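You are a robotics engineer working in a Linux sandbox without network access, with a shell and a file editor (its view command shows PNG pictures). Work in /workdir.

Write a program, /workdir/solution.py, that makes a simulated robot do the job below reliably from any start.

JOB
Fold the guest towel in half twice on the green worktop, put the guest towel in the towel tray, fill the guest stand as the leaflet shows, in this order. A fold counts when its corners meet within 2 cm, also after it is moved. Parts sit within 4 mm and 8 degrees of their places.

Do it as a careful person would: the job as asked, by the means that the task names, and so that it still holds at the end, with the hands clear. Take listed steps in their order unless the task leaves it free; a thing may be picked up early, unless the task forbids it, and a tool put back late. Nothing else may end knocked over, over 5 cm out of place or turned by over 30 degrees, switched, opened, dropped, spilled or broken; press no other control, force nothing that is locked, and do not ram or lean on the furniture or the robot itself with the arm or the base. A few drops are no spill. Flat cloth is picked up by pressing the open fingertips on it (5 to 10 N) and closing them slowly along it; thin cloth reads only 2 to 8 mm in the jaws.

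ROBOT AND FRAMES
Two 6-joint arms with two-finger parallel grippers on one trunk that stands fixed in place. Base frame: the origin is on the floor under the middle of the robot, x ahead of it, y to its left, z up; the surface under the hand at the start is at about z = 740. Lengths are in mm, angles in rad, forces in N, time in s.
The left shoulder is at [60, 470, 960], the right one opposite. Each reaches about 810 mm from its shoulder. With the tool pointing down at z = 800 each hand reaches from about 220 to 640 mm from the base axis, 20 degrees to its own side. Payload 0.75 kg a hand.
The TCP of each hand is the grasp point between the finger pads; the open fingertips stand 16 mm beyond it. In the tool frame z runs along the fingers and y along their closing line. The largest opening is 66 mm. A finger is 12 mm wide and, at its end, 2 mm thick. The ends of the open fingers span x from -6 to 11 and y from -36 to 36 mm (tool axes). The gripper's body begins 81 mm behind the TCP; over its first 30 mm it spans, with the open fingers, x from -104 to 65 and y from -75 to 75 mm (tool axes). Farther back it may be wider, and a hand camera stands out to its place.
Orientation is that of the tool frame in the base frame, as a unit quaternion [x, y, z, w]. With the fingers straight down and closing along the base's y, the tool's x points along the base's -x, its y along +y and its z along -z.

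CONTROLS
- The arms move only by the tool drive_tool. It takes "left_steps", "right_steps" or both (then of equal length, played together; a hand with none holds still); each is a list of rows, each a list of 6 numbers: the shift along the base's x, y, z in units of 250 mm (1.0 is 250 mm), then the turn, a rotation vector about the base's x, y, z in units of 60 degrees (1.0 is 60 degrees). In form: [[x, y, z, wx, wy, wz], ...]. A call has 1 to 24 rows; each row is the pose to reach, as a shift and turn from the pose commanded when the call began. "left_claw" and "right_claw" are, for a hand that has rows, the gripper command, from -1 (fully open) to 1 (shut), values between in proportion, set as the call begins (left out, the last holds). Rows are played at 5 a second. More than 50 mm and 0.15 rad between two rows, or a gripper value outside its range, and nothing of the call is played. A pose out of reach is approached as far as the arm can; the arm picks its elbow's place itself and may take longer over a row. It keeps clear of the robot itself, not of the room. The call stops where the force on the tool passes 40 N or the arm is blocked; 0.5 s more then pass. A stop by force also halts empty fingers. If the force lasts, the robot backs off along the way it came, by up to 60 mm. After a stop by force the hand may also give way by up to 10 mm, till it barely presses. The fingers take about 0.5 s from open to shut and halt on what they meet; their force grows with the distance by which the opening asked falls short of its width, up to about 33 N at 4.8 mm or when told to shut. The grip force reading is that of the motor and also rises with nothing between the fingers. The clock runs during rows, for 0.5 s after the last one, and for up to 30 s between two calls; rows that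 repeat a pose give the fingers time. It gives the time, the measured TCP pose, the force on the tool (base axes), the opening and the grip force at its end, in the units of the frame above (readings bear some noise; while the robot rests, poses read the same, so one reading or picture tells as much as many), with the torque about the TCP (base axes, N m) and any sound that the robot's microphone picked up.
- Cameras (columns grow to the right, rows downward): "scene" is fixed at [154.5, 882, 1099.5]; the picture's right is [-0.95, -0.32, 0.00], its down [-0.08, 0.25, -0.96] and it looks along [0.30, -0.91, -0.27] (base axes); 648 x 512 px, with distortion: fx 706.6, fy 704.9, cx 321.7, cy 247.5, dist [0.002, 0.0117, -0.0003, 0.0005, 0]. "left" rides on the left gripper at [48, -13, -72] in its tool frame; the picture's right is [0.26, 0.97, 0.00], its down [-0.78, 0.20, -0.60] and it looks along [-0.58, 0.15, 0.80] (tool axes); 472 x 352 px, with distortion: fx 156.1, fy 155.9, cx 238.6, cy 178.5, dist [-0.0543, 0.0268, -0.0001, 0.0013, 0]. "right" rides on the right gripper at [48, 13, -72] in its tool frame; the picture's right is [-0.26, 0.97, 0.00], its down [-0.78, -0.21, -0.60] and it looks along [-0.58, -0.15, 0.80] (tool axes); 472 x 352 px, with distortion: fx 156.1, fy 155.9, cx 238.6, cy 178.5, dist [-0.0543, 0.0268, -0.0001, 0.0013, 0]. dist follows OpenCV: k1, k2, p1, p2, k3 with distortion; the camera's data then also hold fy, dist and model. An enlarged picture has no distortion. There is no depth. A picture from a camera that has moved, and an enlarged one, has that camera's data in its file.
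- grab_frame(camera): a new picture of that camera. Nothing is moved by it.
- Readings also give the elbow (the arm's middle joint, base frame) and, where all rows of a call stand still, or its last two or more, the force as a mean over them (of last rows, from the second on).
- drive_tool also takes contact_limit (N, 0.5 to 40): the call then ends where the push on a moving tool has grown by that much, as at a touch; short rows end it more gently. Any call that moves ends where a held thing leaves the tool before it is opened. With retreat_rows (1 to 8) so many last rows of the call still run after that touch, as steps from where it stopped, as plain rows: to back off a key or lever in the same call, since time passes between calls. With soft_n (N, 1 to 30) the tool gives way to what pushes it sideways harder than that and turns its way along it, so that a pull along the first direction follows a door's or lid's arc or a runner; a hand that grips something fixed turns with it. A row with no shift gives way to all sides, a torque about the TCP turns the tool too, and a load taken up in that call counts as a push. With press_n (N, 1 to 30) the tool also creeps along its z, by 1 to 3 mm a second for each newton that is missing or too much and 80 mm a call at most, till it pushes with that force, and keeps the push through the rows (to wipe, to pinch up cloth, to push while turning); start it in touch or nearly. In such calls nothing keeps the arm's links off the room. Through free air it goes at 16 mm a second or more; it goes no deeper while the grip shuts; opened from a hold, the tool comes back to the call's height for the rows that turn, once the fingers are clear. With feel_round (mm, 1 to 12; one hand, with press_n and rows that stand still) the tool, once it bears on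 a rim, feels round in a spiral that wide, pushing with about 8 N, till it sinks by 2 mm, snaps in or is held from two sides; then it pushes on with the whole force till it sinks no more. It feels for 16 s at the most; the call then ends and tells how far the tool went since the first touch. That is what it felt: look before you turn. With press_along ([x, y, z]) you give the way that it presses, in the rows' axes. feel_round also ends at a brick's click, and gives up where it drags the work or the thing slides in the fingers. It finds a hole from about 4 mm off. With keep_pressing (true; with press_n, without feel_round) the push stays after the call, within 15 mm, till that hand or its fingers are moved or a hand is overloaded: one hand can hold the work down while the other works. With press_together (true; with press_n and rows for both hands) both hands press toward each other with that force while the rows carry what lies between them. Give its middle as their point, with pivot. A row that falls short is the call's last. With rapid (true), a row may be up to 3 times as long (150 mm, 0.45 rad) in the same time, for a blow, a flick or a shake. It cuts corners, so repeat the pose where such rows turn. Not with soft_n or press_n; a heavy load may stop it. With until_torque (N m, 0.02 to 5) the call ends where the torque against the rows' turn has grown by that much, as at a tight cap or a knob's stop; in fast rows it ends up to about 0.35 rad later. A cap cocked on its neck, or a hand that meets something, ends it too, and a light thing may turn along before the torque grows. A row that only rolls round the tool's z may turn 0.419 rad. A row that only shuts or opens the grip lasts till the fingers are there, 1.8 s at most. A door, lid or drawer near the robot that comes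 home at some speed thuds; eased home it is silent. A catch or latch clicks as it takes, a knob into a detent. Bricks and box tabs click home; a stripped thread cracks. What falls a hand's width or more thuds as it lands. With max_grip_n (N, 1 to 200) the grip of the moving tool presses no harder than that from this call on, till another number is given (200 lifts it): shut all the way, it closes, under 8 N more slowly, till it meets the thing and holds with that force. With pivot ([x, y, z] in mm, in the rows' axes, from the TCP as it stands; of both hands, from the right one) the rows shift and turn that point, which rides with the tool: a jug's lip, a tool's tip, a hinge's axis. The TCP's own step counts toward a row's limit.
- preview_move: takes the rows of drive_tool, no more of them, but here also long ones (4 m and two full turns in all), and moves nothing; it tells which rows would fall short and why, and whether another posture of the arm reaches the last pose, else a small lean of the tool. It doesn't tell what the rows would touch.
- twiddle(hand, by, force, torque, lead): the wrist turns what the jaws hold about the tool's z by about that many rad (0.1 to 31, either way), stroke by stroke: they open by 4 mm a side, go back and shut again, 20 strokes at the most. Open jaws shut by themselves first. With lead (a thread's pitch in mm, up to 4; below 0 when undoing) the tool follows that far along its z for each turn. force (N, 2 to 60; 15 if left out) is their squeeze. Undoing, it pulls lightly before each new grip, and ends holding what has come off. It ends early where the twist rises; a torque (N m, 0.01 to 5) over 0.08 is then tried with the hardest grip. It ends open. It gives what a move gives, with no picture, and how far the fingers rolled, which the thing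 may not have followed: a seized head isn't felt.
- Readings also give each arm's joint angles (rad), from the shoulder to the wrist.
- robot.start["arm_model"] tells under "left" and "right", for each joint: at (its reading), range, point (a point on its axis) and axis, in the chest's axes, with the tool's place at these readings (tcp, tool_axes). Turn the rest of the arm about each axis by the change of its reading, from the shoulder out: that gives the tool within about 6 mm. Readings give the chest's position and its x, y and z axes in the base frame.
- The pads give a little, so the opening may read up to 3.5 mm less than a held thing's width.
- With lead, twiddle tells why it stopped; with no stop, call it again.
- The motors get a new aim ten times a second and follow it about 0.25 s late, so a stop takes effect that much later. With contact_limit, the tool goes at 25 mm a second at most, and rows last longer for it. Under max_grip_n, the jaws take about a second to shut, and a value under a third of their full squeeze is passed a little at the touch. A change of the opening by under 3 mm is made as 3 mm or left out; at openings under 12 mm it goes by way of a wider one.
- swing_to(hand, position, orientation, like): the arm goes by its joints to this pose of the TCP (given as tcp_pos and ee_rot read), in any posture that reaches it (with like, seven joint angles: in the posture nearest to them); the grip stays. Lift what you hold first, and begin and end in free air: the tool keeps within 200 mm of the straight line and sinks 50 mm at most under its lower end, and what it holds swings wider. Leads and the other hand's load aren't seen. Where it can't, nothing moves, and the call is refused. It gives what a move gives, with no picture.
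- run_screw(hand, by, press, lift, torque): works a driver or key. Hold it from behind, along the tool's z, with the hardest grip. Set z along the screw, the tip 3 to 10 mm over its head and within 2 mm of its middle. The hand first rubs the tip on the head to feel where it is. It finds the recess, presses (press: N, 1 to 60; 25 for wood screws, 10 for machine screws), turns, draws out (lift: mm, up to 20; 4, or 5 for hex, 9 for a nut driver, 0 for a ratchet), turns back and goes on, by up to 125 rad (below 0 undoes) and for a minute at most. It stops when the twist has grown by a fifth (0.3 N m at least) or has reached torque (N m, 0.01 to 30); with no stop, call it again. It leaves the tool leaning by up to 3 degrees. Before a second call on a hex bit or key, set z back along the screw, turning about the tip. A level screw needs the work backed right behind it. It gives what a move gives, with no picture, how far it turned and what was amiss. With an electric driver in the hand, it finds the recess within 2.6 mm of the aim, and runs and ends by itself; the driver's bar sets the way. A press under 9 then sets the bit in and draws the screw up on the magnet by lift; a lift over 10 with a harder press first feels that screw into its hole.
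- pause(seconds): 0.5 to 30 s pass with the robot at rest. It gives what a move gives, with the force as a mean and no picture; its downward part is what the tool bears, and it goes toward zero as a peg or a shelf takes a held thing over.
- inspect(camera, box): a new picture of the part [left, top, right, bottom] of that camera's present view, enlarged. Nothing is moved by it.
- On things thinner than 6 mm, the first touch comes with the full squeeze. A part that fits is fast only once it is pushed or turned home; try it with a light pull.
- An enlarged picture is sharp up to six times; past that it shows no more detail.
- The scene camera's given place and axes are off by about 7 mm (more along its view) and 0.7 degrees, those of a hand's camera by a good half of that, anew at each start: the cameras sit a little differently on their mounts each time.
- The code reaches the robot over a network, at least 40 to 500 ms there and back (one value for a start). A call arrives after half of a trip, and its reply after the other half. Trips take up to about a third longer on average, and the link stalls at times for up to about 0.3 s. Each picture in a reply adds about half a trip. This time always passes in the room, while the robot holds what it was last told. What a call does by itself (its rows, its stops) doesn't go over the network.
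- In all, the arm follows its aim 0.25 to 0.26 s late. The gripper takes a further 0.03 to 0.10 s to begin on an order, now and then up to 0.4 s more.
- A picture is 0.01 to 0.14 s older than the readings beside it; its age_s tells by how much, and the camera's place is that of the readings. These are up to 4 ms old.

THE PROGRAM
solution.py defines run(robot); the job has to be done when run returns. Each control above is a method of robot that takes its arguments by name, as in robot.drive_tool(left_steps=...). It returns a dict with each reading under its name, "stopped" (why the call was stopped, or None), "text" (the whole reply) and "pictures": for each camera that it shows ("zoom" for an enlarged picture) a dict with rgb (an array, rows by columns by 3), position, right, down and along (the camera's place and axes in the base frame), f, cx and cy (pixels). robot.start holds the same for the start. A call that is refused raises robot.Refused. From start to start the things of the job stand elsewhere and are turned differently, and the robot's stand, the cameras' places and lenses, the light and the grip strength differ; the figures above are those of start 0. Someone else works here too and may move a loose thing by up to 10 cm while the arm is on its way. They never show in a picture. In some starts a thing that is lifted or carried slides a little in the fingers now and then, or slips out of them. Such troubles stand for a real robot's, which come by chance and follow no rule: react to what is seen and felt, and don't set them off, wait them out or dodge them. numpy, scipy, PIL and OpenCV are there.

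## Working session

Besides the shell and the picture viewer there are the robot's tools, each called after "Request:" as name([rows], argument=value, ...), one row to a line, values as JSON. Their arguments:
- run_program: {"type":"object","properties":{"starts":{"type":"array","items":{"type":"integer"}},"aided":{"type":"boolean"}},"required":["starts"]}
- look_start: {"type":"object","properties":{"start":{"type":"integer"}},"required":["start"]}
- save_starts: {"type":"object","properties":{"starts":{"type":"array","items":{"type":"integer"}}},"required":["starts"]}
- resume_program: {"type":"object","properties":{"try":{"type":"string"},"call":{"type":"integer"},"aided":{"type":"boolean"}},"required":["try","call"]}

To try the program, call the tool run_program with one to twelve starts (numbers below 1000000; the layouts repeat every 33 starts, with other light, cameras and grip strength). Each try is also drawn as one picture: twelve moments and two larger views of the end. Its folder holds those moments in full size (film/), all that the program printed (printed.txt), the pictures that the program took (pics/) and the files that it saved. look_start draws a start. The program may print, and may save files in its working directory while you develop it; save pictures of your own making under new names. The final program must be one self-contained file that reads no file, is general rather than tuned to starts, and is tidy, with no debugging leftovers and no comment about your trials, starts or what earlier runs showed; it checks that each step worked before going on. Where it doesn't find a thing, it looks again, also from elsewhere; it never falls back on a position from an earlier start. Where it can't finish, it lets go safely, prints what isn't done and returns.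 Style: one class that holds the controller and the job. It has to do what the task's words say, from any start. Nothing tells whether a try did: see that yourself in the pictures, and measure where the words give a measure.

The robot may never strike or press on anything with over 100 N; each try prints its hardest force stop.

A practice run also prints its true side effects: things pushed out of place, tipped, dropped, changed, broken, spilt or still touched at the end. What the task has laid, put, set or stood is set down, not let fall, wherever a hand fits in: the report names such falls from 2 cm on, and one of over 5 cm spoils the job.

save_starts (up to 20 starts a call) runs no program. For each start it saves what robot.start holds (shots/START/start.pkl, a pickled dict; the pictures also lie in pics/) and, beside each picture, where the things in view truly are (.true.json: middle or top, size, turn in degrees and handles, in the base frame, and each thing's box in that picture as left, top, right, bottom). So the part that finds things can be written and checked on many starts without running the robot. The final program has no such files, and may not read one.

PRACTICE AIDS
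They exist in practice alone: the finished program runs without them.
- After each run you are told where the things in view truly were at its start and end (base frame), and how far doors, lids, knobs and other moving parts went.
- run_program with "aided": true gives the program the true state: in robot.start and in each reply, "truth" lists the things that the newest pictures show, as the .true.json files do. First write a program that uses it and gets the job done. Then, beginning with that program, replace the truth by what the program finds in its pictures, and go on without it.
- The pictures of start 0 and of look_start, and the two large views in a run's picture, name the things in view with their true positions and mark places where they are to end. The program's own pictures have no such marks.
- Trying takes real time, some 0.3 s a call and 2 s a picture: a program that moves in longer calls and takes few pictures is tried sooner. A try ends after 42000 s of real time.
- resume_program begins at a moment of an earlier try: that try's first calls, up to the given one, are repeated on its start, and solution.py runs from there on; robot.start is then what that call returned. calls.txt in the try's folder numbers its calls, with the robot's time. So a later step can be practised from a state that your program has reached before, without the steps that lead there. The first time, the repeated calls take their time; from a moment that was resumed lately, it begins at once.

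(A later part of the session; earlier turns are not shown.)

```bash
cd /workdir; head -c 29000 src/60_towel.py
```

```text
    # ------------------------------------------------------------------ making room

    def choose_bench(self):
        """Where and along which heading to fold: clear of what stays put, with all grips within reach."""
        centres = box_points(np.arange(380, 541, 8.0), np.arange(-260, 101, 8.0), TABLE)
        cloth = box_points(np.linspace(-120, 130, 11), np.linspace(-150, 150, 13), 5)
        options = []
        for way in np.arange(0.3, 1.01, 0.1):
            frame = turn(UP * way).T
            points = centres[:, None] + cloth @ frame
            margin = sample(self.ground.margin.astype(np.float32), to_cells(points)[..., ::-1])
            room = np.minimum(self.clearance(points, PARTS + ["towel"]), np.where(margin > 0, margin, -60)).min(1)
            merit = 40 * (1 - np.exp(-room / 25)) - 0.1 * length(centres - (430, -80, TABLE)) - 15 * abs(way - 0.6)
            for hand, place, heading_off in (("left", (-90, 118), 0), ("right", (-80, -118), 0),
                                             ("left", (90, 115), -np.pi / 2), ("right", (-85, 135), -np.pi / 2)):
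                rot = self.hem_axes(way + heading_off, SIDES[hand], 0.12, 0.38)
                for lift in (0, 30):
                    merit -= 30 * ~self.reaches(hand, centres + at(place, lift) @ frame - TIP * rot[:, 2], rot)
            options.append(Bag(middle=centres[merit.argmax()], way=way, merit=merit.max(), room=room[merit.argmax()]))
        return max(options, key=lambda option: option.merit)

    def out_of_the_way(self, points, thing, spare=15.0):
        """Whether the thing, at these points, is safe from the cloth and from the hands that fold it."""
        tall = thing.size[2] > 20
        local = np.abs((points - self.bench.middle) @ turn(UP * self.bench.way))[..., :2]
        gap = length(np.maximum(local - (110, 140), 0)) - (105 if tall else 55)
        swept = np.vstack([np.argwhere(self.ground.towel), to_cells(ring(0, 50, (0, HANGERS["left"][1]), (HANGERS["left"][0], 0)))])
        around = ndimage.distance_transform_edt(~paint(MAP_SHAPE, [swept[:, ::-1]])) * CELL
        cells = tuple(np.moveaxis(np.clip(to_cells(points).astype(int), 0, np.array(MAP_SHAPE) - 1), -1, 0))
        return np.minimum(gap, around[cells] - (45 if tall else 20)) > thing.size[1] + spare

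    def clear_bench(self):
        """Sets the parts aside that stand where the towel is to be handled, as far as there is room for them."""
        for _ in range(2 * len(PARTS)):
            worth = {thing.name: self.plan_detour(thing, self.out_of_the_way).worth + 0.1 * thing.size[2]
                     for thing in map(self.things.get, PARTS)
                     if thing.known and not self.out_of_the_way(self.place_of(thing)[0], thing, 0)}
            if max(worth.values(), default=-np.inf) == -np.inf:
                worth and print("LEFT STANDING", list(worth))  # DEBUG
                return
            thing = self.things[max(worth, key=worth.get)]
            self.bring(thing, lambda: self.out_of_the_way(self.place_of(thing)[0], thing, 0),
                       lambda: self.plan_parking(thing))

    def plan_parking(self, thing):
        plan = self.plan_detour(thing, self.out_of_the_way)
        return plan if plan.merit > -10 else self.plan_detour(thing)

    # ------------------------------------------------------------------ holding cloth

    @staticmethod
    def hem_axes(way, side, roll, tilt):
        """Fingers that close along a heading, the hand leaned back by `roll` and to its camera's side by `tilt`."""
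        return turn(np.cross(heading(way), UP) * roll) @ tool_axes(way - side * np.pi / 2, tilt)

    def hem_pose(self, hand, tips, way, roll=0.0, tilt=0.3, side=None):
        """The pose with the fingertips at a point, leaned otherwise where reach or the crossbeam ask for it."""
        for eased in np.arange(roll, roll - 0.7, -0.05):
            rot = self.hem_axes(way, side or SIDES[hand], eased, tilt)
            rot = self.within_reach(hand, tips - TIP * rot[:, 2], rot)[1]
            if self.reaches(hand, tips - TIP * rot[:, 2], rot, ARM_LENGTH):
                break
        return tips - TIP * rot[:, 2], rot

    def edge_pose(self, hand, edge, way, opening, roll, tilt, side=None):
        """The pose with one fingertip on the worktop just outside an edge and the other on the cloth."""
        tips = edge + heading(way) * (opening / 2 * np.cos(roll) - 5) + UP * opening / 2 * np.sin(roll)
        pos, rot = self.hem_pose(hand, tips, way, roll, tilt, side)
        return pos + UP * 6 * abs(rot[2, 0]), rot

    def top_pose(self, hand, point, yaws, opening):
        """The pose with both fingertips on the cloth, at the first of these yaws that can be had."""
        skip = ["towel"] + ["tray"] * int(self.inside_tray(point) > 45)
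        for yaw in yaws:
            for tilt in np.arange(0, 0.76, 0.04):
                rot = tool_axes(yaw, tilt)
                pos = at(point, TABLE + 6 * np.sin(tilt)) - TIP * rot[:, 2]
                if (self.reaches(hand, pos + np.outer((0, 40), UP), rot).all()
                        and self.hand_clearance(pos + 5 * UP, rot, opening, skip) > 0):
                    return pos, rot
        return None

    def holds_cloth(self, hand):
        return 0.5 < self.width(hand) < 25

    def pinch(self, poses, opening, hover=18):
        """Presses the fingertips down, shuts them and lifts. Lets go again unless every hand has cloth."""
        def above(*heights):
            return {hand: [(pos + UP * height, rot) for height in heights] for hand, (pos, rot) in poses.items()}

        self.follow(above(hover + 17, hover), grip=dict.fromkeys(poses, opening), hold=1, max_grip_n=FULL_GRIP)
        self.settle({hand: way[0] for hand, way in above(hover).items()}, 1.5)
        self.follow(above(hover / 3), pace=6, hold=1)
        self.stay(poses, 7, press_n=7, press_along=[0, 0, -1])
        self.note("pressed", [(self.pose(h)[0] - poses[h][0]).round(1) for h in poses], pic=False)  # DEBUG
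        self.stay(poses, 3, grip=0, press_n=7, press_along=[0, 0, -1])
        try:
            self.carry(above(35), pace=15, hold=1)
            self.note("pinched")  # DEBUG
            return True
        except Trouble:
            self.note("missed")  # DEBUG
            self.follow(above(8), pace=15)
            self.stay(poses, 2, grip=opening + 6)
            self.follow(above(50))
            return False

    def carry(self, paths, **options):
        self.follow(paths, **options)
        if not all(map(self.holds_cloth, paths)):
            raise Trouble("the towel slipped out")

    def abreast(self, hem, span, *stages, aside=0.0):
        """Paths for the two hands side by side. A stage is (ahead of the hem, above the worktop, roll)."""
        ahead, left = heading(hem.way), heading(hem.way + np.pi / 2)
        return {hand: [self.hem_pose(hand, hem.middle + left * (side * span / 2 + aside) + ahead * far + UP * high, hem.way, roll)
                       for far, high, roll in stages] for hand, side in SIDES.items()}

    def bench_line(self, ahead, left=0.0):
        return Bag(middle=self.bench.middle + turn(UP * self.bench.way) @ (ahead, left, 0), way=self.bench.way)

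    def let_towel_down(self):
        """Lays down what the hands still hold, drawn out so that its lower end lies free, and opens them."""
        holders = [hand for hand in HANDS if self.holds_cloth(hand)]
        self.rest(*[hand for hand in HANDS if hand not in holders])
        poses = {hand: self.pose(hand) for hand in holders}
        if len(holders) == 1 and poses[holders[0]][0][2] > TABLE + 70:
            hand = holders[0]
            points = [self.bench_line(far).middle + UP * high for far, high in ((-120, 500), (-90, 380), (130, 150), (90, 60))]
            self.follow({hand: [self.within_reach(hand, p, tool_axes(self.outward(hand, p))) for p in points]}, pace=25)
        elif holders:
            self.follow({hand: [self.within_reach(hand, at(pos, min(pos[2], TABLE + 70)), tool_axes(bearing(rot[:, 1]) - np.pi / 2, 0.35))]
                         for hand, (pos, rot) in poses.items()})
        if holders:
            self.stay(holders, 2, grip=OPEN)
        self.rest(*HANDS)

    # ------------------------------------------------------------------ opening the towel out

    def heap_end(self, earlier=None):
        """The towel's middle, and a pose to pinch it just inside the end that sticks out most and that the right hand gets at."""
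        points = MAP_POINTS[self.ground.towel]
        if not len(points):
            raise Trouble("the towel isn't to be seen")
        middle = at(points.mean(0), TABLE)
        worth = length(points - middle[:2] + (25, 0)) + (0 if earlier is None else 25 * (length(points - earlier[:2]) < 40))
        for _ in range(8):
            tip = at(points[worth.argmax()], TABLE)
            inward = unit(at(points[length(points - tip[:2]) < 80].mean(0), TABLE) - tip)
            pose = self.top_pose("right", tip + 45 * inward, self.outward("right", tip) + np.array([0, 0.6, -0.6]), 56)
            if pose:
                return Bag(middle=middle, tip=tip, inward=inward, pose=pose)
            worth[length(points - tip[:2]) < 60] = 0
        raise Trouble("the towel is out of reach")

    def take_heap(self):
        """The right hand takes the towel, however it lies, by one of its ends. Returns the towel's middle."""
        self.rest("left")
        for attempt in range(6):
            end = self.heap_end()
            self.travel({"right": self.viewpoint("right", end.tip + 45 * end.inward, 130)}, grip={"right": OPEN})
            seen = self.see_towel("right", CLOTH + 4) is not None
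            before, end = end, self.heap_end(end.tip)
            if not seen or length(end.tip - before.tip) > 25 + 40 * attempt:
                self.travel({"right": self.viewpoint("right", end.middle, 280)})
                self.see_towel("right", CLOTH + 4)
            elif self.pinch({"right": (end.pose[0] + end.inward * (0, 8, -6)[attempt % 3], end.pose[1])}, 56, 26):
                return end.middle
        raise Trouble("the fingers don't get hold of the towel")

    def hang_up(self, middle):
        """The right hand lifts the towel over its middle, so that it sweeps over nothing, till it hangs free."""
        pos, hanger = self.pose("right")[0], HANGERS["right"]
        points = pos + 55 * UP, at(middle, TABLE + 260), at((middle + hanger) / 2, TABLE + 480), hanger
        self.carry({"right": [self.hanging_pose("right", point) for point in points]})

    def hanging_pose(self, hand, pos, tilt=0.3, twist=0.0):
        return self.within_reach(hand, pos, tool_axes(self.outward(hand, pos) + twist, tilt))

    def take_lowest_point(self, hand):
        """Takes the lowest point of the hanging towel, from the side and from below. Returns how far down it was.

        After a miss the towel is turned, so that the fingers meet the faces of the corner and not its edges.
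        """
        def pose(back, aside, up, tilt=1.5):
            return tip + turn(UP * way) @ (-back, aside * SIDES[hand], up), tool_axes(way, tilt)

        def sight(station, *region):
            self.follow({hand: [pose(*station)]}, hold=4, grip={hand: OPEN}, max_grip_n=FULL_GRIP)
            return self.lowest_ray(hand, *region)

        holder, way = OTHER[hand], -SIDES[hand] * np.pi / 2
        for attempt, twist in enumerate((0, 0.75, -0.75, 0.3, -0.3)):
            tip = at(HANGERS[holder], TABLE + 230)
            self.follow({hand: [pose(210, 30, 30, 1.5 if attempt else 0.8)]}, grip={hand: OPEN}, pace=40)
            if attempt:
                self.carry({holder: [self.hanging_pose(holder, self.pose(holder)[0], 1.5, twist)]}, hold=4)
            for _ in range(5):
                origin, ray = sight((170, -35, 15), self.pose(holder)[0], 380, 140)
                point = origin + ray * 242 / length(ray[:2])
                if point[2] < tip[2] + 55:
                    break
                lower = self.pose(holder)[0] - UP * min(point[2] - tip[2], 110)
                self.carry({holder: [self.hanging_pose(holder, lower, 1.5 if attempt else 0.8, twist)]})
            tip, information = point, 0.15 * np.eye(3) - 0.145 * np.outer(ray, ray)
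            pull = information @ tip
            for station in ((100, -85, 32), (80, 0, 32), (55, -5, 10)):
                if abs(tip[2] - TABLE - 240) > 100 or length((tip - HANGERS[holder])[:2]) > 150:
                    raise Trouble("the towel's lowest point isn't to be made out")
                origin, ray = sight(station, tip + 60 * UP, 50, 65)
                across = np.eye(3) - np.outer(ray, ray)
                information, pull = information + across, pull + across @ origin
                tip += np.clip(np.linalg.solve(information, pull) - tip, -70, 70)
                self.note("tip", tip, pic=None)  # DEBUG
            self.follow({hand: [pose(45, 0, -16), pose(0, 0, -16), pose(-2 * attempt, 0, 12 + 2 * attempt)]}, pace=15, hold=1)
            self.stay([hand], 3, grip=0)
            self.note("took", length(self.pose(holder)[0] - self.pose(hand)[0]))  # DEBUG
            if not self.holds_cloth(holder):
                raise Trouble("the towel slipped out")
            if self.holds_cloth(hand):
                return length(self.pose(holder)[0] - self.pose(hand)[0])
        raise Trouble("the fingers miss the hanging towel")

    def draw_apart(self, low, goal, toward, slope, axes):
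        """Takes the lower hand to a goal while the upper one swings down round it by `slope`, toward a heading."""
        poses = {hand: self.pose(hand) for hand in (low, OTHER[low])}
        reach = max(length(poses["left"][0] - poses["right"][0]) - 10, 85)
        paths = {hand: [] for hand in poses}
        for part in np.linspace(0.2, 1, 5):
            first = poses[low][0] + (goal - poses[low][0]) * part
            second = first + (heading(toward) * np.sin(slope * part) + UP * np.cos(slope * part)) * reach
            for (hand, (_, rot)), pos in zip(poses.items(), (first, second)):
                paths[hand].append(self.within_reach(hand, pos, turn(rotvec(axes[hand] @ rot.T) * part) @ rot))
        self.carry(paths, hold=3)

    def take_diagonal(self):
        """Passes the towel from hand to hand by its lowest point till it hangs at full length, by opposite corners.

        Returns the lower hand and the length of cloth between the hands.
        """
        for passes, hand in enumerate(HANDS * 5):
            drop = self.take_lowest_point(hand)
            if drop > 395 and max(map(self.width, HANDS)) < 5:
                return hand, max(drop, 440 if passes else 0)
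            side, holder = SIDES[hand], OTHER[hand]
            self.draw_apart(hand, HANGERS[hand], -side * np.pi / 2, 2.3,
                            {hand: tool_axes(-side * 1.05, 1.2), holder: tool_axes(side * 1.3, 0.9)})
            self.stay([holder], 3, grip=OPEN)
            self.note("passed")  # DEBUG
        raise Trouble("the towel doesn't fall open")

    def lay_diagonal(self, low, reach):
        """Draws the towel over the worktop by its diagonal, which lays the two free corners out. The right hand lets go."""
        def place(hand, far, high):
            return self.bench.middle + ahead * far + UP * high + right * ((hand == "right") * reach - 205)

        way = self.bench.way / 2
        ahead, right = heading(way), heading(way - np.pi / 2)
        axes = {"left": tool_axes(way - np.pi / 2, 0.6), "right": tool_axes(way + 1.1, 0.4)}
        self.draw_apart(low, place(low, -135, 320), way - SIDES[low] * np.pi / 2, np.pi / 2, axes)
        self.carry({hand: [self.within_reach(hand, place(hand, *stage), axes[hand])
                           for stage in ((-130, 265), (-45, 215), (15, 155), (75, 90))] for hand in HANDS}, hold=1, pace=20)
        self.move("right", place("right", 75, 60) - 25 * right, hold=1)
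        self.stay(["right"], 2, grip=OPEN)

    def take_free_corner(self):
        """The right hand takes the flat corner nearest to the one in the left hand. Returns how far apart they lay."""
        way, held = self.bench.way / 2, self.pose("left")[0]
        for attempt in range(3):
            view = self.viewpoint("right", held + turn(UP * way) @ (-150, -140, 0), 200, way + 0.3 + 0.3 * attempt)
            self.travel({"right": view}, grip={"right": OPEN})
            corners = self.flat_corners(self.see_towel("right"))
            self.note("crown", [(int(length(c.tip - held)), round(c.flaw, 1)) for c in corners])  # DEBUG
            corners = [one for one in corners if 180 < length(one.tip - held) < LONG and one.flaw < 5
                       and one.inward @ heading(way) > 0.5]
            if corners:
                corner = min(corners, key=lambda one: length(one.tip - held))
                across = bearing(corner.inward) - np.pi / 4
                pose = self.edge_pose("right", corner.tip + INSET * heading(across + np.pi / 2), across, 40, 0.1, 0.35)
                if self.pinch({"right": pose}, 40):
                    return length(corner.tip - held)
        raise Trouble("no second corner is to be had")

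    def spread_out(self):
        """Hangs the towel by the two corners and lays its lower half out flat."""
        line, span = self.bench_line(-110), 228
        rising = self.abreast(line, span, (130, 200, 0), (-70, 425, 0))
        rising["right"][0] = self.abreast(line, 90, (20, 180, 0))["right"][0]
        self.carry(rising, hold=4)
        self.note("edge")  # DEBUG
        stages = (-70, 405, 0), (25, 367, 0), (110, 320, 0), (215, 170, 0), (225, 90, 0), (210, 35, 0)
        self.carry(self.abreast(line, span, *stages), pace=20, hold=1)
        self.stay(HANDS, 2, grip=50)
        self.follow(self.abreast(line, span, (190, 100, 0)))

    def open_out(self):
        """Gets the towel to lie with one short hem flat. Returns where that should be."""
        middle = self.take_heap()
        for _ in range(3):
            self.hang_up(middle)
            self.lay_diagonal(*self.take_diagonal())
            if self.take_free_corner() < SHORT + 10:
                self.spread_out()
                return Bag(**vars(self.bench_line(-90)), width=SHORT)
            self.stay(["left"], 2, grip=OPEN)
            self.rest("left")
            middle = self.bench.middle
        raise Trouble("the towel doesn't open out")

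    # ------------------------------------------------------------------ folding

    def look_down(self, middle, way):
        """Both hands' outlines of the towel, from its two sides."""
        self.follow(self.abreast(Bag(middle=middle, way=way), 230, (0, 190, 0)), hold=2, grip=dict.fromkeys(HANDS, OPEN))
        return [self.see_towel(hand) for hand in HANDS]

    def find_hem(self, hem):
        """The pair of clean corners, a hem's width apart, that is most like the hem expected."""
        outlines = self.look_down(hem.middle + 40 * heading(hem.way), hem.way)
        corners = [corner for outline in outlines for corner in self.flat_corners(outline)]
        self.note("dump", [(c.tip[:2].astype(int).tolist(), round(c.flaw, 1)) for c in corners])  # DEBUG
        options = []
        for left in corners:
            for right in corners:
                found = self.hem_between(left.tip, right.tip)
                skew = max(abs(wrap(bearing(one.inward) - found.way + side * np.pi / 4)) for one, side in ((left, 1), (right, -1)))
                if abs(found.width - hem.width) < 18 and abs(wrap(found.way - hem.way)) < 0.7 and skew < 0.3:
                    options.append((left.flaw + right.flaw, found))
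        if not options:
            raise Trouble("the towel's hem doesn't lie flat")
        return min(options, key=lambda option: option[0])[1]

    def take_hem(self, find, opening, roll, tilt):
        """Both hands take the hem that `find` gives, each close to a corner."""
        for _ in range(5):
            hem = find()
            span = hem.width - 2 * INSET
            self.follow(self.abreast(hem, max(span, 200), (15, 150, 0)))
            self.follow(self.abreast(hem, span + 20, (15, 75, 0)), hold=2, grip=dict.fromkeys(HANDS, opening))
            hem = self.see_hem(hem, 22)
            if hem is not None:
                to_left = heading(hem.way + np.pi / 2) * (hem.width / 2 - INSET)
                if self.pinch({hand: self.edge_pose(hand, hem.middle + side * to_left, hem.way, opening, roll, tilt)
                               for hand, side in SIDES.items()}, opening):
                    return hem
        raise Trouble("the fingers don't get hold of the hem")

    def fold(self, hem, size, sense, roll, height, bite, aside=0.0):
        """Hangs the cloth by the hem, lays its lower half down and brings the hem back over to the lower corners.

        With sense 1 the crease ends up on the far side, with -1 on the near side.
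        """
        def lead(*stages, aside=0.0, **options):
            self.carry(self.abreast(foot, span, *[(sense * far, high, lean) for far, high, lean in stages], aside=aside), **options)

        span, hang, half = hem.width - 2 * INSET, size - bite, size / 2
        foot = Bag(**vars(self.bench_line(-sense * half / 2)), width=hem.width)
        self.carry(self.abreast(hem, span, (half / 2, 0.55 * hang, 0), (half / 2, hang + 20, 0)))
        lead((-70, hang + 20, 0), aside=-10 * sense, hold=5, pace=25)
        self.note("hang")  # DEBUG
        lead((30, hang - 14, 0), (0.6 * half, hang - 0.28 * half, 0), (half + 45, hang - half - 12, 0),
             (0.8 * half, 0.6 * half, 0.2 * roll), pace=20)
        for attempt in range(3):
            lead((bite + 55 + 20 * attempt, 65 + 10 * attempt, 0.6 * roll), pace=15, hold=2)
            found = self.see_hem(foot, 60, sense)
            if found is not None:
                break
            foot.middle = foot.middle + 20 * sense * heading(foot.way)
        else:
            raise Trouble("the lower corners don't lie flat")
        foot = found
        lead((bite + 14, height + 18, roll), aside=aside, pace=15, hold=2)
        foot = self.see_hem(foot, 25, sense) or foot
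        lead((bite, height, roll), aside=aside, pace=10, hold=1)
        self.note("end")  # DEBUG
        self.stay(HANDS, 2, grip=44)
        self.follow(self.abreast(foot, span + 10, (sense * (bite - 15), height + 12, roll),
                                 (sense * (bite - 25), height + 50, roll), aside=aside), pace=20)
        return Bag(middle=foot.middle + heading(foot.way) * sense * half / 2, way=foot.way)

    @staticmethod
    def check_fold(sheet, size, slack):
        """A folded towel has its proper size and fills its rectangle only if its corners meet."""
        if (np.abs(sheet.size - size) > slack).any() or sheet.fill < 0.86:
            raise Trouble("the towel's corners don't meet")

    def measure_fold(self, sheet, size, slack):
        """Brings up to date where the folded towel lies, and checks the fold."""
        for _ in range(2):
            before = sheet.middle
            vars(sheet).update(vars(self.sheet(self.look_down(sheet.middle, sheet.way), sheet.way)))
            if length(sheet.middle - before) < 35:
                break
        self.note("sheet", sheet)  # DEBUG
        self.check_fold(sheet, size, slack)

    def fold_twice(self, hem):
        """The first fold is laid a little aside, since the second shifts the inner layer against the outer one."""
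        def left_edge():
            self.measure_fold(sheet, HALVED, (10, 22))
            way = sheet.way - np.pi / 2
            return Bag(middle=sheet.middle - heading(way) * sheet.size[1] / 2, way=way, width=sheet.size[0])

        sheet = self.fold(self.take_hem(lambda: self.find_hem(hem), 36, 0.1, 0.35), LONG, 1, 0.5, 18, 22, -12)
        return self.fold(self.take_hem(left_edge, 46, 0.15, 0.4), SHORT, -1, -0.2, 26, 38)

    # ------------------------------------------------------------------ the tray

    def take_pack(self, pack):
        """The right hand lifts the folded towel by the end where its corners meet."""
        for _ in range(4):
            self.measure_fold(pack, QUARTERED, (10, 10))
            way = pack.way + np.pi / 2
            edge = pack.middle - heading(way) * pack.size[1] / 2
            self.rest("left")
            self.follow(self.single_file(edge, way, (20, 110, 0)), hold=2)
            seen = self.sheet([self.see_towel("right", TABLE + 12)], pack.way)
            self.note("close", pic=None)  # DEBUG
            if length(seen.middle - pack.middle) < 15 and self.pinch({"right": self.edge_pose("right", edge, way, 50, 0.25, 0.0, 1)}, 50, 28):
                return self.carry(self.single_file(edge, way, (30, 50, 0.25), (80, 120, 0), (120, 225, 0)), pace=20, hold=2)
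        raise Trouble("the fingers don't get hold of the folded towel")

    def single_file(self, origin, way, *stages):
        """A path for the right hand alone. A stage is (ahead of the origin, above it, roll)."""
        return {"right": [self.hem_pose("right", origin + heading(way) * far + UP * high, way, roll, 0.0, 1)
                          for far, high, roll in stages]}

    def inside_tray(self, points):
        """How far these points are inside the tray's walls."""
        pos, rot = self.place_of(self.things["tray"])
        return (TRAY_INSIDE - np.abs((points[..., :2] - pos[:2]) @ rot[:2, :2])).min(-1)

    def stow(self, pack):
        """Draws the folded towel into the tray, and looks whether it lies inside and is still folded."""
        tray = self.things["tray"]
        self.take_pack(pack)
        self.note("lift")  # DEBUG
        for _ in range(3):
            middle, rot = self.place_of(tray)
            way = bearing(rot[:, 1] * np.sign(rot[0, 1]))
            end = middle + heading(way) * (LONG / 4 + 12) + 4 * UP
            self.carry(self.single_file(end, way, (15, 225, 0)), pace=25, hold=4)
            self.look("right", ["tray"])
            self.note("over", self.place_of(tray)[0] - middle)  # DEBUG
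            if length(self.place_of(tray)[0] - middle) < 8:
                break
        self.carry(self.single_file(end, way, (15, 178, 0), (-50, 148, 0.25), (-136, 60, 0.25), (-175, 22, 0.25)), pace=15, hold=2)
        self.stay(["right"], 2, grip=50)
        self.follow(self.single_file(end, way, (-183, 47, 0.25), (-190, 85, 0.25)), pace=20)
        self.travel({"right": self.viewpoint("right", middle, 240)}, grip={"right": OPEN})
        outline = self.see_towel("right", TABLE + 20)
        self.note("stowed", self.sheet([outline], way), self.inside_tray(outline.points).min())  # DEBUG
        self.check_fold(self.sheet([outline], way - np.pi / 2), QUARTERED, (12, 14))
        if self.inside_tray(outline.points).min() < -2:
            raise Trouble("the towel lies on the tray's rim")
```

```bash
cd /workdir; tail -c +29001 src/60_towel.py; cat src/40_cloth_vision.py src/30_survey.py
```

```text
    # ------------------------------------------------------------------ seeing the towel

    def towel_outline(self, view, z=CLOTH):
        """The towel's outline at height z, anticlockwise in 2 mm steps, and where it is seen against something else."""
        mask = np.isin(view.labels, [LABEL[name] for name in ("orange", "red", "wood")])
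        for thing in self.things.values():
            if thing.known and set(thing.colours) & {"red", "wood", "yellow"}:
                pos, rot = self.place_of(thing)
                if (pos - view.pos) @ view.rot[2] > 60:
                    mask &= ~grow(paint(mask.shape, [project(view, pos + piece @ rot.T) for piece in thing.pieces]), 2)
        cells = np.indices(MAP_SHAPE).transpose(1, 2, 0)
        seen = (np.dstack([from_cells(cells), np.full(MAP_SHAPE, z)]) - view.pos) @ view.rot.T
        pixels = np.clip(seen[..., :2] / np.maximum(seen[..., 2:], 1e-3) * view.focal + view.centre, -9, 9000)
        labels = sample(view.labels, pixels, outside=LABEL["hidden"])
        cover = sample(cv2.GaussianBlur(mask.astype(np.float32), (0, 0), 0.7), pixels, True)
        patches, count = ndimage.label(cv2.morphologyEx((cover > 0.5).astype(np.uint8), cv2.MORPH_OPEN, np.ones((2, 2))))
        near = length(from_cells(cells) - view.pos[:2]) < 2.2 * (view.pos[2] - z)
        worth = ndimage.sum(near & (labels == LABEL["orange"]), patches, np.arange(count + 1)) * (np.arange(count + 1) > 0)
        if worth.max() * CELL ** 2 < 2500:
            return None
        patch = grow(patches == worth.argmax(), 2)
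        fine = cv2.resize(cover * patch, None, fx=2, fy=2) > 0.5
        contours = cv2.findContours(fine.astype(np.uint8), cv2.RETR_EXTERNAL, cv2.CHAIN_APPROX_NONE)[0]
        points = from_cells(max(contours, key=len)[:, 0, ::-1] / 2 - 0.25)
        points = ndimage.gaussian_filter1d(points, 1.0, axis=0, mode="wrap")
        points = np.vstack([points, points[0]])
        way = np.r_[0, np.cumsum(length(np.diff(points, axis=0)))]
        points = np.stack([np.interp(np.arange(0, way[-1], 2.0), way, column) for column in points.T], 1)
        hidden = grow(labels == LABEL["hidden"], 3.5)
        clear = sample(hidden.astype(np.uint8), to_cells(points)[None, :, ::-1], outside=1)[0] == 0
        return Bag(points=points, clear=clear, mask=(cover > 0.5) & patch, hidden=hidden,
                   shade=sample(view.tone[..., 2].astype(np.float32), pixels, True))

    @staticmethod
    def flat_corners(outline):
        """The outline's right-angled corners, best first. A low `flaw` means straight edges and even shade."""
        if outline is None:
            return []
        points, count = outline.points, len(outline.points)
        ahead, behind = (unit(np.roll(points, -k, 0) - points) for k in (14, -14))
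        sharpness = (ahead * behind).sum(1) - 9 * (ahead[:, 0] * behind[:, 1] < ahead[:, 1] * behind[:, 0])
        corners = []
        for i in np.nonzero((sharpness == ndimage.maximum_filter1d(sharpness, 21, mode="wrap")) & (sharpness > -0.5))[0]:
            lines, bends = [], []
            for side in (1, -1):
                index = (i + side * np.arange(3, 23)) % count
                index = index[:np.argmin(np.r_[outline.clear[index], False])]
                if len(index) < 12:
                    break
                near = points[index]
                way = np.linalg.svd(near - near.mean(0))[2][0]
                way = way * np.sign(way @ (near[-1] - near[0]))
                lines.append((near.mean(0), way)), bends.append(np.std(near @ [-way[1], way[0]]))
            if len(lines) < 2:
                continue
            (a, u), (b, v) = lines
            skew = abs(np.arcsin(np.clip(u @ v, -1, 1)))
            if skew > 0.6:
                continue
            tip = a + u * np.linalg.solve(np.c_[u, -v], b - a)[0]
            grid = np.stack(np.meshgrid(np.arange(5, 56, 2.0), np.arange(5, 56, 2.0)), -1).reshape(-1, 2)
            grid = grid[length(grid) < 62]
            cells = to_cells(tip + grid @ np.array([u, v]))[None, :, ::-1]
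            free = sample(outline.hidden.astype(np.uint8), cells)[0] == 0
            shade = sample(cv2.GaussianBlur(outline.shade, (0, 0), 1.0), cells, True)[0][free]
            uneven = np.std(shade) if free.mean() > 0.5 else 0.1
            flaw = skew / 0.12 + max(bends) / 0.8 + uneven / 0.025 + length(tip - points[i]) / 4
            corners.append(Bag(tip=at(tip, TABLE), inward=unit(at(u + v, 0)), flaw=flaw))
        return sorted(corners, key=lambda corner: corner.flaw)

    @staticmethod
    def corner_near(outline, guess, edges, within):
        """The corner close to a guess whose edges run off in these two directions, or None."""
        if outline is None:
            return None
        local = (outline.points[outline.clear] - guess[:2]) @ edges[:, :2].T
        near = local[length(local) < within + 15]
        if not len(near):
            return None
        tip = near[near.sum(1).argmin()].copy()
        for k in (0, 1, 0, 1):
            across, along = (local - tip).T[[k, 1 - k]]
            band = (along > 12) & (along < 36) & (np.abs(across) < 0.8 * along)
            if band.sum() < 4:
                return None
            tip[k] += np.median(across[band])
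        return at(guess + tip @ edges, TABLE) if length(tip) < within else None

    def see_towel(self, hand, z=CLOTH):
        """Takes a picture, brings the map up to date with it and returns the towel's outline."""
        outline = self.towel_outline(self.look(hand, THINGS), z)
        if outline is not None:
            self.ground.towel = largest(outline.mask | self.ground.towel & outline.hidden)
        return outline

    def see_hem(self, hem, within, sense=1):
        """A hem found again, each corner by its hand, or None. With sense 1 the cloth lies beyond it, with -1 before it."""
        ahead, left = heading(hem.way), heading(hem.way + np.pi / 2)
        corners = [self.corner_near(self.see_towel(hand), hem.middle + left * side * hem.width / 2,
                                    np.array([ahead * sense, -left * side]), within) for hand, side in SIDES.items()]
        self.note("back" if self.holds_cloth("left") else "hover", corners, pic=self.holds_cloth("left"))  # DEBUG
        if any(corner is None for corner in corners) or abs(length(corners[0] - corners[1]) - hem.width) > 16:
            return None
        return self.hem_between(*corners)

    @staticmethod
    def hem_between(left, right):
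        return Bag(middle=(left + right) / 2, way=bearing(left - right) - np.pi / 2, width=length(left - right))

    def sheet(self, outlines, way):
        """The smallest rectangle round the towel as these outlines have it, its first axis close to a heading."""
        outlines = [outline for outline in outlines if outline is not None]
        if not outlines:
            raise Trouble("the towel isn't to be seen")
        mask = np.any([one.mask for one in outlines], 0) & np.all([one.mask | one.hidden for one in outlines], 0)
        points = MAP_POINTS[largest(ndimage.binary_opening(mask, np.ones((3, 3))))]
        if len(points) < 100:
            raise Trouble("the pictures of the towel disagree")
        middle, _, angle = cv2.minAreaRect(points.astype(np.float32))
        way += wrap(np.radians(angle) - way, np.pi / 2)
        size = np.ptp(points @ turn(UP * way)[:2, :2], axis=0)
        return Bag(middle=at(middle, TABLE), way=way, size=size, fill=len(points) * CELL ** 2 / size.prod())

    def lowest_ray(self, hand, top, drop, within):
        """The camera's place, and its ray to the lowest point of the cloth that hangs under `top`."""
        view = self.picture(hand)
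        warm = (view.tone[..., 0] > 0.5) & (view.tone[..., 1] < 0.1) & (view.tone[..., 2] > -2.6)
        patches, _ = ndimage.label(ndimage.binary_opening(warm, np.ones((3, 3))))
        plumb = top + box_points(np.linspace(-0.4, 0.4, 11) * within, (-20, 0, 20), -np.linspace(0, drop, 30))
        hits = sample(patches.astype(np.float32), project(view, plumb)[None])[0].astype(int)
        pixels = np.argwhere(patches == np.bincount(hits[hits > 0], minlength=1).argmax())[:, ::-1]
        rays = np.c_[(pixels - view.centre) / view.focal, np.ones(len(pixels))] @ view.rot
        points = rays * length((top - view.pos)[:2]) / length(rays[:, :2])[:, None]
        points = points[length((view.pos + points - top)[:, :2]) < within]
        if not hits.any() or len(points) < 30:
            raise Trouble("the hanging towel isn't to be seen")
        return view.pos, unit(points[np.argsort(points[:, 2])[:12]].mean(0))

    # ------------------------------------------------------------------ looking round

    def calibrate_fingers(self):
        first = [self.develop(camera, picture) for camera, picture in self.robot.start["pictures"].items()]
        for attempt in range(3):
            sightings = {hand: [] for hand in HANDS}
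            for opening in (OPEN, 16):
                if abs(self.width("left") - opening) > 3:
                    self.stay(HANDS, 2, grip=opening)
                for hand in HANDS:
                    x, y = next(view.centre for view in first if view.camera == hand)
                    sightings[hand].append((self.picture(hand, (x - 82, y - 68, x + 76, y + 50)), self.width(hand)))
            if all([self.find_mount(hand, sightings[hand]) for hand in HANDS]):
                return
            self.follow({hand: [(self.pose(hand)[0] + [35, 0, 10], None)] for hand in HANDS}, hold=2)

    def look_from(self, left, right):
        self.travel({hand: (np.array(pos, float), tool_axes(*angles)) for hand, (pos, *angles) in zip(HANDS, (left, right))},
                    grip={hand: OPEN for hand in HANDS if hand not in self.held})
        return [self.look(hand, THINGS) for hand in HANDS]

    def viewpoint(self, hand, point, height, yaw=None):
        """A pose from which the hand's camera has a point on the worktop well in view."""
        yaw = self.outward(hand, point) if yaw is None else yaw
        for tilt in np.arange(-0.3, 0.9, 0.04):
            pos = at(point, TABLE + height) - heading(yaw) * ((height + 70) * np.tan(tilt + 0.25) - 48)
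            if (tilt > 0 or pos[0] < 270) and self.reaches(hand, pos, tool_axes(yaw, tilt)):
                break
        return pos, tool_axes(yaw, tilt)

    def survey(self):
        """Looks over the worktop from several sides, which also calibrates the arms."""
        self.rest(*HANDS)
        views = [self.look(camera, THINGS) for camera in ("scene", *HANDS)]
        for stations in SURVEY:
            views += self.look_from(*stations)
        for stations in FURTHER_LOOKS:
            if not all(thing.known for thing in self.things.values()):
                views += self.look_from(*stations)
        if not self.things["stand"].known:
            raise Trouble("the stand isn't to be seen")
        self.map_ground(views)

    def search(self, thing):
        for stations in SURVEY[::-1] + FURTHER_LOOKS:
            if not thing.known:
                self.look_from(*stations)
        if not thing.known:
            raise Trouble(f"the {thing.name} isn't to be seen")

    def map_ground(self, views):
        """Maps the worktop, and the heights of what has no model: the towel and the leaning leaflet."""
        green, orange = np.zeros((2, *MAP_SHAPE), bool)
        for view in views:
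            above = self.from_above(self.aim(view))
            near = length(MAP_POINTS - view.pos[:2]) < 2.6 * (view.pos[2] - TABLE)
            green |= ndimage.binary_opening(near & (above == LABEL["green"]), np.ones((5, 5)))
            orange |= near & (above == LABEL["orange"])
        towel = largest(ndimage.binary_opening(orange & ~green, np.ones((7, 7))))
        bare = largest(green | grow(towel | self.footprints(), 6))
        worktop = paint(MAP_SHAPE, [np.argwhere(bare)[:, ::-1]])
        stand = self.place_of(self.things["stand"])[0]
        behind = (MAP_POINTS[..., 0] > stand[0]) & (np.abs(MAP_POINTS[..., 1] - stand[1]) < 400)
        leaflet = np.maximum.accumulate(ndimage.binary_opening(behind & ~bare, np.ones((12, 25))), axis=0)
        self.ground = Bag(margin=ndimage.distance_transform_edt(np.pad(worktop & ~leaflet, 1))[1:-1, 1:-1] * CELL,
                          towel=towel, green=green,
                          leaflet=ndimage.maximum_filter(np.cumsum(leaflet, 0) * 2 * CELL, (13, 15)).clip(0, 270))

    def footprints(self):
        return paint(MAP_SHAPE, [to_cells(self.place_of(thing)[0] + thing.pieces[0] @ self.place_of(thing)[1].T)[:, ::-1]
                                 for thing in self.things.values() if thing.known])

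    def clearance(self, points, skip=()):
        """How far these points are from the things, the leaflet and the towel."""
        cells = tuple(np.moveaxis(np.clip(to_cells(points).astype(int), 0, np.array(MAP_SHAPE) - 1), -1, 0))
        relief = np.maximum(self.ground.leaflet[cells], 0 if "towel" in skip else 55 * self.ground.towel[cells])
        gaps = np.where(relief > 0, 0.5 * (points[..., 2] - TABLE - relief), 999.0)
        for thing in self.things.values():
            if thing.known and thing.name not in skip:
                pos, rot = self.place_of(thing)
                local = np.abs((points - pos) @ rot)
                if thing.turns:
                    beyond = local - thing.size
                else:
                    beyond = np.stack([length(local[..., :2]), local[..., 2]], -1) - thing.size[1:]
                gaps = np.minimum(gaps, length(np.maximum(beyond, 0)) + np.minimum(beyond.max(-1), 0))
        return gaps

    def hand_clearance(self, pos, rot, opening, skip=()):
        points = pos[..., None, :] + hand_shape(opening) @ np.swapaxes(rot, -1, -2)
        return np.minimum(self.clearance(points, skip).min(-1), points[..., FINGER_POINTS:, 2].min(-1) - TABLE - 4)
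```

```bash
cd /workdir; cat src/50_parts.py; cat dev/p1.py
```

```text
    # ------------------------------------------------------------------ planning the parts' moves

    def place_now(self, thing):
        support = next(iter(self.held), thing.seat[0] if thing.base > TABLE else None)
        return Bag(pos=self.place_of(thing)[0], yaw=self.estimate[thing.slots[2]], on=support)

    def seat_of(self, thing):
        support = self.things[thing.seat[0]]
        pos, rot = self.place_of(support)
        if support.turns and rot[0, 1] < 0:
            rot = rot @ turn(UP * np.pi)
        return Bag(pos=pos + rot @ thing.seat[1:], yaw=bearing(rot[:, 0]), on=support.name)

    @staticmethod
    def holding_pose(thing, pos, yaw, tilt):
        rot = tool_axes(yaw, tilt)
        return pos + UP * thing.pinch[0] + (thing.pinch[1] - TIP) * rot[:, 2], rot

    def grips(self, hand, thing, place, side, opening, tilts):
        """For each tilt, the merit and the yaw of the best way to hold the thing at this place."""
        outward = self.outward(hand, place.pos)
        turns = np.arange(-1.8, 1.81, 0.2)
        if thing.turns:
            turns = wrap(place.yaw + np.pi / 2 * (side + np.array([-1, 1])) - outward)
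        poses = [[self.holding_pose(thing, place.pos, outward + yaw, tilt) for yaw in turns] for tilt in tilts]
        pos, rot = (np.array([[pose[k] for pose in row] for row in poses]) for k in (0, 1))
        able = (np.abs(turns) < 2.2) & self.reaches(hand, pos, rot) & self.reaches(hand, pos + 70 * UP, rot)
        able &= self.wrist_bend(hand, pos, rot) > 0.2
        merit = np.full(able.shape, -np.inf)
        if able.any():
            gap = self.hand_clearance(pos[able], rot[able], opening, (thing.name, place.on))
            merit[able] = np.where(gap > 0, 12 * (1 - np.exp(-np.maximum(gap, 0) / 7)), gap - 20)
        end_on = (tilts < 0.2) * (thing.glossy and place.on is not None)
        merit -= 1.2 * np.abs(turns) ** 1.5 + (5 * np.abs(tilts - 0.35) + 12 * end_on)[:, None]
        return merit.max(1), outward + turns[merit.argmax(1)]

    def plan_move(self, thing, start, goal):
        """The best way for one hand to take the thing from one place to another. A merit under -10 rules it out."""
        best, held = Bag(merit=-np.inf), self.held.get(start.on)
        tilts = np.array([held.tilt + held.slip[3]]) if held else TILTS
        for hand in [start.on] if held else HANDS:
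            if max(length(place.pos - self.arms[hand].shoulder) for place in (start, goal)) > 760:
                continue
            for side in [held.side] if held else range(1 + thing.turns):
                width = 2 * thing.size[side]
                leaving, end_yaws = taking, yaws = self.grips(hand, thing, goal, side, min(width + 10, OPEN), tilts)
                if not held:
                    taking, yaws = self.grips(hand, thing, start, side, min(width + 20, OPEN), tilts)
                merit = np.minimum(taking, leaving) + 0.1 * (taking + leaving) - 2 * side
                k = merit.argmax()
                if merit[k] > best.merit:
                    best = Bag(merit=merit[k], hand=hand, width=width, tilt=tilts[k], yaw=yaws[k], end_yaw=end_yaws[k],
                               side=side, start=start, goal=goal)
        return best

    def plan_detour(self, thing, allowed=None):
        """A move to a free spot, if it can be, one from which the thing gets to its seat in one more move."""
        start, seat = self.place_now(thing), self.seat_of(thing)
        if seat.on != "stand":
            vessel = self.seat_of(self.things[seat.on])
            seat.pos = vessel.pos + thing.seat[1:]
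        spots = np.dstack([MAP_POINTS, np.full(MAP_SHAPE, TABLE + 8)])[::8, ::8]
        room = np.minimum(self.clearance(spots, [thing.name]), self.ground.margin[::8, ::8] + 15)
        room = np.minimum(room, ndimage.distance_transform_edt(~self.ground.towel[::8, ::8]) * 8 * CELL) - thing.size[1]
        near = {hand: length(spots[..., :2] - self.arms[hand].shoulder[:2]) for hand in HANDS}
        takers = [hand for hand in HANDS if length((start.pos - self.arms[hand].shoulder)[:2]) < 715]
        usable = (room > 22) & (self.ground.margin[::8, ::8] > 45) & (length(spots - start.pos) > 40)
        usable &= np.any([(near[hand] < 670) & (near[hand] > 210) for hand in takers], 0) & (length(spots[..., :2]) > 250)
        if allowed is not None:
            usable &= allowed(spots, thing)
        cost = (0.5 * np.abs(np.minimum(room, 75) - 42) + 0.01 * length(spots - start.pos) + 40 * (near["left"] > 660)
                + 0.15 * np.maximum(np.minimum(*near.values()) - 580, 0) + 0.6 * np.maximum(40 - room, 0))
        cost[~usable] = np.inf
        best = Bag(merit=-np.inf, worth=-np.inf)
        for _ in range(14):
            if not np.isfinite(cost.min()) or best.worth > 5 - 0.2 * cost.min():
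                break
            index = np.unravel_index(cost.argmin(), cost.shape)
            spot = Bag(pos=at(spots[index], TABLE), yaw=seat.yaw, on=None)
            plan = self.plan_move(thing, start, spot)
            if plan.merit > -10:
                onward = self.plan_move(thing, spot, seat).merit
                plan.worth = min(plan.merit, max(onward, -8 if allowed else -30)) - 0.2 * cost.min()
                best = max(best, plan, key=lambda option: option.worth)
            cost[length(spots - spots[index]) < 45] = np.inf
        return best

    # ------------------------------------------------------------------ moving the parts

    def find_again(self, hand, thing):
        """Looks at the thing from here, and from higher up if it has gone. Returns how far it lay from its place."""
        before = self.place_of(thing)[0]
        view = self.look(hand, THINGS)
        if thing.name not in view.seen and not self.shows(view, thing):
            thing.known = False
            self.travel({hand: self.viewpoint(hand, before, 220)})
            self.look(hand, THINGS)
            raise Trouble(f"the {thing.name} wasn't where it had been")
        return length(self.place_of(thing)[0] - before)

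    def pick(self, thing, plan):
        hand, opening = plan.hand, min(plan.width + 20, OPEN)

        def pose(lift):
            place = self.place_now(thing)
            yaw = plan.yaw + thing.turns * wrap(place.yaw - plan.start.yaw, np.pi)
            return self.holding_pose(thing, place.pos + UP * lift, yaw, plan.tilt)

        self.rest(*[other for other in HANDS if other != hand])
        self.travel({hand: pose(TABLE + 115 - thing.base - thing.pinch[0])}, grip={hand: opening}, max_grip_n=PART_GRIP)
        if plan.start.on is None and self.find_again(hand, thing) > 8:
            raise Trouble(f"the {thing.name} has been moved")
        above = thing.size[2] - thing.pinch[0] + thing.pinch[1] + 14
        self.follow({hand: [pose(above)]}, hold=2)
        if plan.start.on is None and self.find_again(hand, thing) > 6:
            raise Trouble(f"the {thing.name} has been moved")
        self.settle({hand: pose(above - 4)}, 2.5, 2)
        self.follow({hand: [pose(4)]}, pace=12, hold=1)
        self.settle({hand: pose(0)}, 1.0, 3)
        self.stay([hand], 5, grip=0)
        if not -4.5 < self.width(hand) - plan.width < 3:
            raise Trouble(f"the fingers missed the {thing.name}")
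        pos, rot = self.pose(hand)
        held = Bag(thing=thing, side=plan.side, tilt=np.arctan2(-rot[2, 0], -rot[2, 2]), yaw=np.pi / 2 * (1 - plan.side), slip=np.zeros(5), misses=0,
                   pinch=(self.place_of(thing)[0] + UP * thing.pinch[0] - pos) @ rot * [1, 0, 1], width=self.width(hand))
        held.pos, held.rot = self.held_pose(held, held.slip)
        self.held[hand] = held
        thing.known = thing.seated = False

    def carrying_pose(self, hand, place, yaw, lift):
        """The tool's pose that holds the part upright over a place, however it sits in the fingers."""
        held = self.held[hand]
        if held.thing.turns:
            yaw += wrap(place.yaw - held.yaw - yaw, np.pi)
        rot = tool_axes(yaw, held.tilt + held.slip[3])
        return place.pos + UP * lift - rot @ held.pos, rot

    def check_hold(self, hand):
        if abs(self.width(hand) - self.held[hand].width) > 8:
            raise Trouble(f"the {self.held[hand].thing.name} slipped out")

    def put(self, thing, plan):
        hand, seating, beyond = plan.hand, plan.goal.on is not None, thing.pinch[0]

        def place():
            return self.seat_of(thing) if seating else plan.goal

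        def pose(lift, aside=0.0):
            pos, rot = self.carrying_pose(hand, place(), plan.end_yaw, lift)
            return pos + aside, rot

        def lift_now():
            pos, rot = self.pose(hand)
            return (pos + rot @ self.held[hand].pos - place().pos)[2]

        self.travel({hand: pose(TABLE + 108 - plan.goal.pos[2])}, pace=35)
        self.check_hold(hand)
        if seating and self.find_again(hand, self.things["stand"]) > 12:
            raise Trouble("the stand has been moved")
        if not seating:
            self.look(hand, THINGS)
            if self.clearance(plan.goal.pos + 8 * UP) < thing.size[1] + 10:
                raise Trouble("the spot is no longer free")
        rim = self.things[plan.goal.on].size[2] - thing.seat[3] if seating else 0
        while self.held[hand].misses < len(ASIDE):
            aside = heading(plan.end_yaw + 2.4 * self.held[hand].misses) * ASIDE[self.held[hand].misses]
            self.follow({hand: [pose(rim + 14)]}, pace=20, hold=2)
            self.check_hold(hand)
            self.look(hand)
            if abs(self.held[hand].tilt + self.held[hand].slip[3] - plan.tilt) > 0.1:
                raise Trouble(f"the {thing.name} has turned in the fingers")
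            self.settle({hand: pose(rim + 6, aside)}, 1.5, 2, beyond)
            if seating:
                self.look(hand)
                self.settle({hand: pose(rim + 3, aside)}, 0.6, 4, beyond)
            self.follow({hand: [self.nudged(hand, *pose(max(rim - 7, 1), aside), beyond)]}, pace=3, hold=1)
            if not seating or lift_now() < rim - 3:
                self.stay([hand], 5 if seating else 3, press_n=5 if seating else 2, press_along=[0, 0, -1])
            print("   sunk", lift_now().round(1))  # DEBUG
            if not seating or lift_now() < 0.37 * rim:
                return self.release(hand, place())
            self.held[hand].misses += 1
        raise Trouble(f"the {thing.name} doesn't go into its place")

    def release(self, hand, place):
        """Lets go, and looks whether the part sits where it should."""
        held = self.held.pop(hand)
        thing, (pos, rot) = held.thing, self.pose(hand)
        self.assume(thing, Bag(pos=at(pos + rot @ held.pos, place.pos[2]), yaw=bearing(rot @ held.rot[:, 0])), 2.0)
        thing.seated = place.on is not None
        self.stay([hand], 3, grip=min(held.width + 12, OPEN))
        self.move(hand, pos + UP * 10, at(pos, TABLE + 125), rot=rot, pace=20, hold=2)
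        view = self.look(hand)
        if thing.seated and not self.sits(view, thing):
            self.follow({hand: [self.within_reach(hand, at(pos + 25 * rot[:, 0], TABLE + 160), rot)]}, hold=2)
            view = self.look(hand)
            if not self.sits(view, thing):
                self.unseat(view, thing)
                raise Trouble(f"the {thing.name} doesn't sit in its place")

    def sits(self, view, thing):
        seen_at = self.place_of(thing)[0]
        self.reseat()
        print("   put", thing.name in view.seen, (seen_at - self.place_of(thing)[0]).round(1))  # DEBUG
        there = thing.name in view.seen or thing.seat[0] == "stand" and self.shows(view, thing)
        return there and length(seen_at - self.place_of(thing)[0]) < 3.5

    def unseat(self, view, thing):
        """Notes that the part sits crooked on its place, or has gone from it."""
        seat = self.seat_of(thing)
        self.assume(thing, Bag(pos=seat.pos + 4 * UP, yaw=seat.yaw), 1.0)
        thing.seated = False
        if not self.shows(view, thing):
            thing.known, thing.base = False, TABLE

    def back_off(self):
        """Takes the hands up after a mishap, with the part if it is still held."""
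        for hand in HANDS:
            if hand in self.held and abs(self.width(hand) - self.held[hand].width) > 8:
                self.held.pop(hand).thing.base = TABLE
            pos, rot = self.pose(hand)
            if hand not in self.held and self.width(hand) < OPEN - 4:
                self.stay([hand], 3, grip=min(self.width(hand) + 12, OPEN))
            if pos[2] < TABLE + 120:
                self.follow({hand: [self.within_reach(hand, at(pos, TABLE + 140), rot)]}, pace=20)
        self.reseat()

    def bring(self, thing, done, choose):
        """Moves a part by the plans that `choose` gives until `done`, starting afresh after each mishap."""
        for _ in range(12):
            self.search(self.things["stand"])
            if not self.held:
                self.search(thing)
                if done():
                    return
            plan = choose()
            if plan.merit < -10:
                raise Trouble(f"there is no way to move the {thing.name}")
            print("PLAN", self.state["clock"], thing.name, plan.hand, round(plan.merit, 1), plan.tilt.round(2), plan.goal.on)  # DEBUG
            try:
                if not self.held:
                    self.pick(thing, plan)
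                self.put(thing, plan)
                thing.moves += 1
            except Trouble as trouble:
                print("Trying again:", trouble)
                self.back_off()
        raise Trouble(f"the {thing.name} doesn't get to its place")

    def seat_part(self, thing):
        def choose():
            plan = self.plan_move(thing, self.place_now(thing), self.seat_of(thing))
            if any(held.misses == len(ASIDE) for held in self.held.values()):
                return self.plan_detour(thing)
            if plan.merit < (-10 if thing.moves or self.held else 0):
                detour = self.plan_detour(thing)
                return detour if detour.worth > plan.merit - 3 else plan
            return plan

        thing.moves = 0
        self.bring(thing, lambda: thing.seated, choose)
def exp(x):
    j=begin(x); print(x.tag(),[n for n,t in j.things.items() if not t.known])
    watch(j)
    for n in PARTS:
        try: j.seat_part(j.things[n])
        except Trouble as e:
            print(x.tag(),'TROUBLE',e)
            if j.held: return
    j.rest(*HANDS)
```

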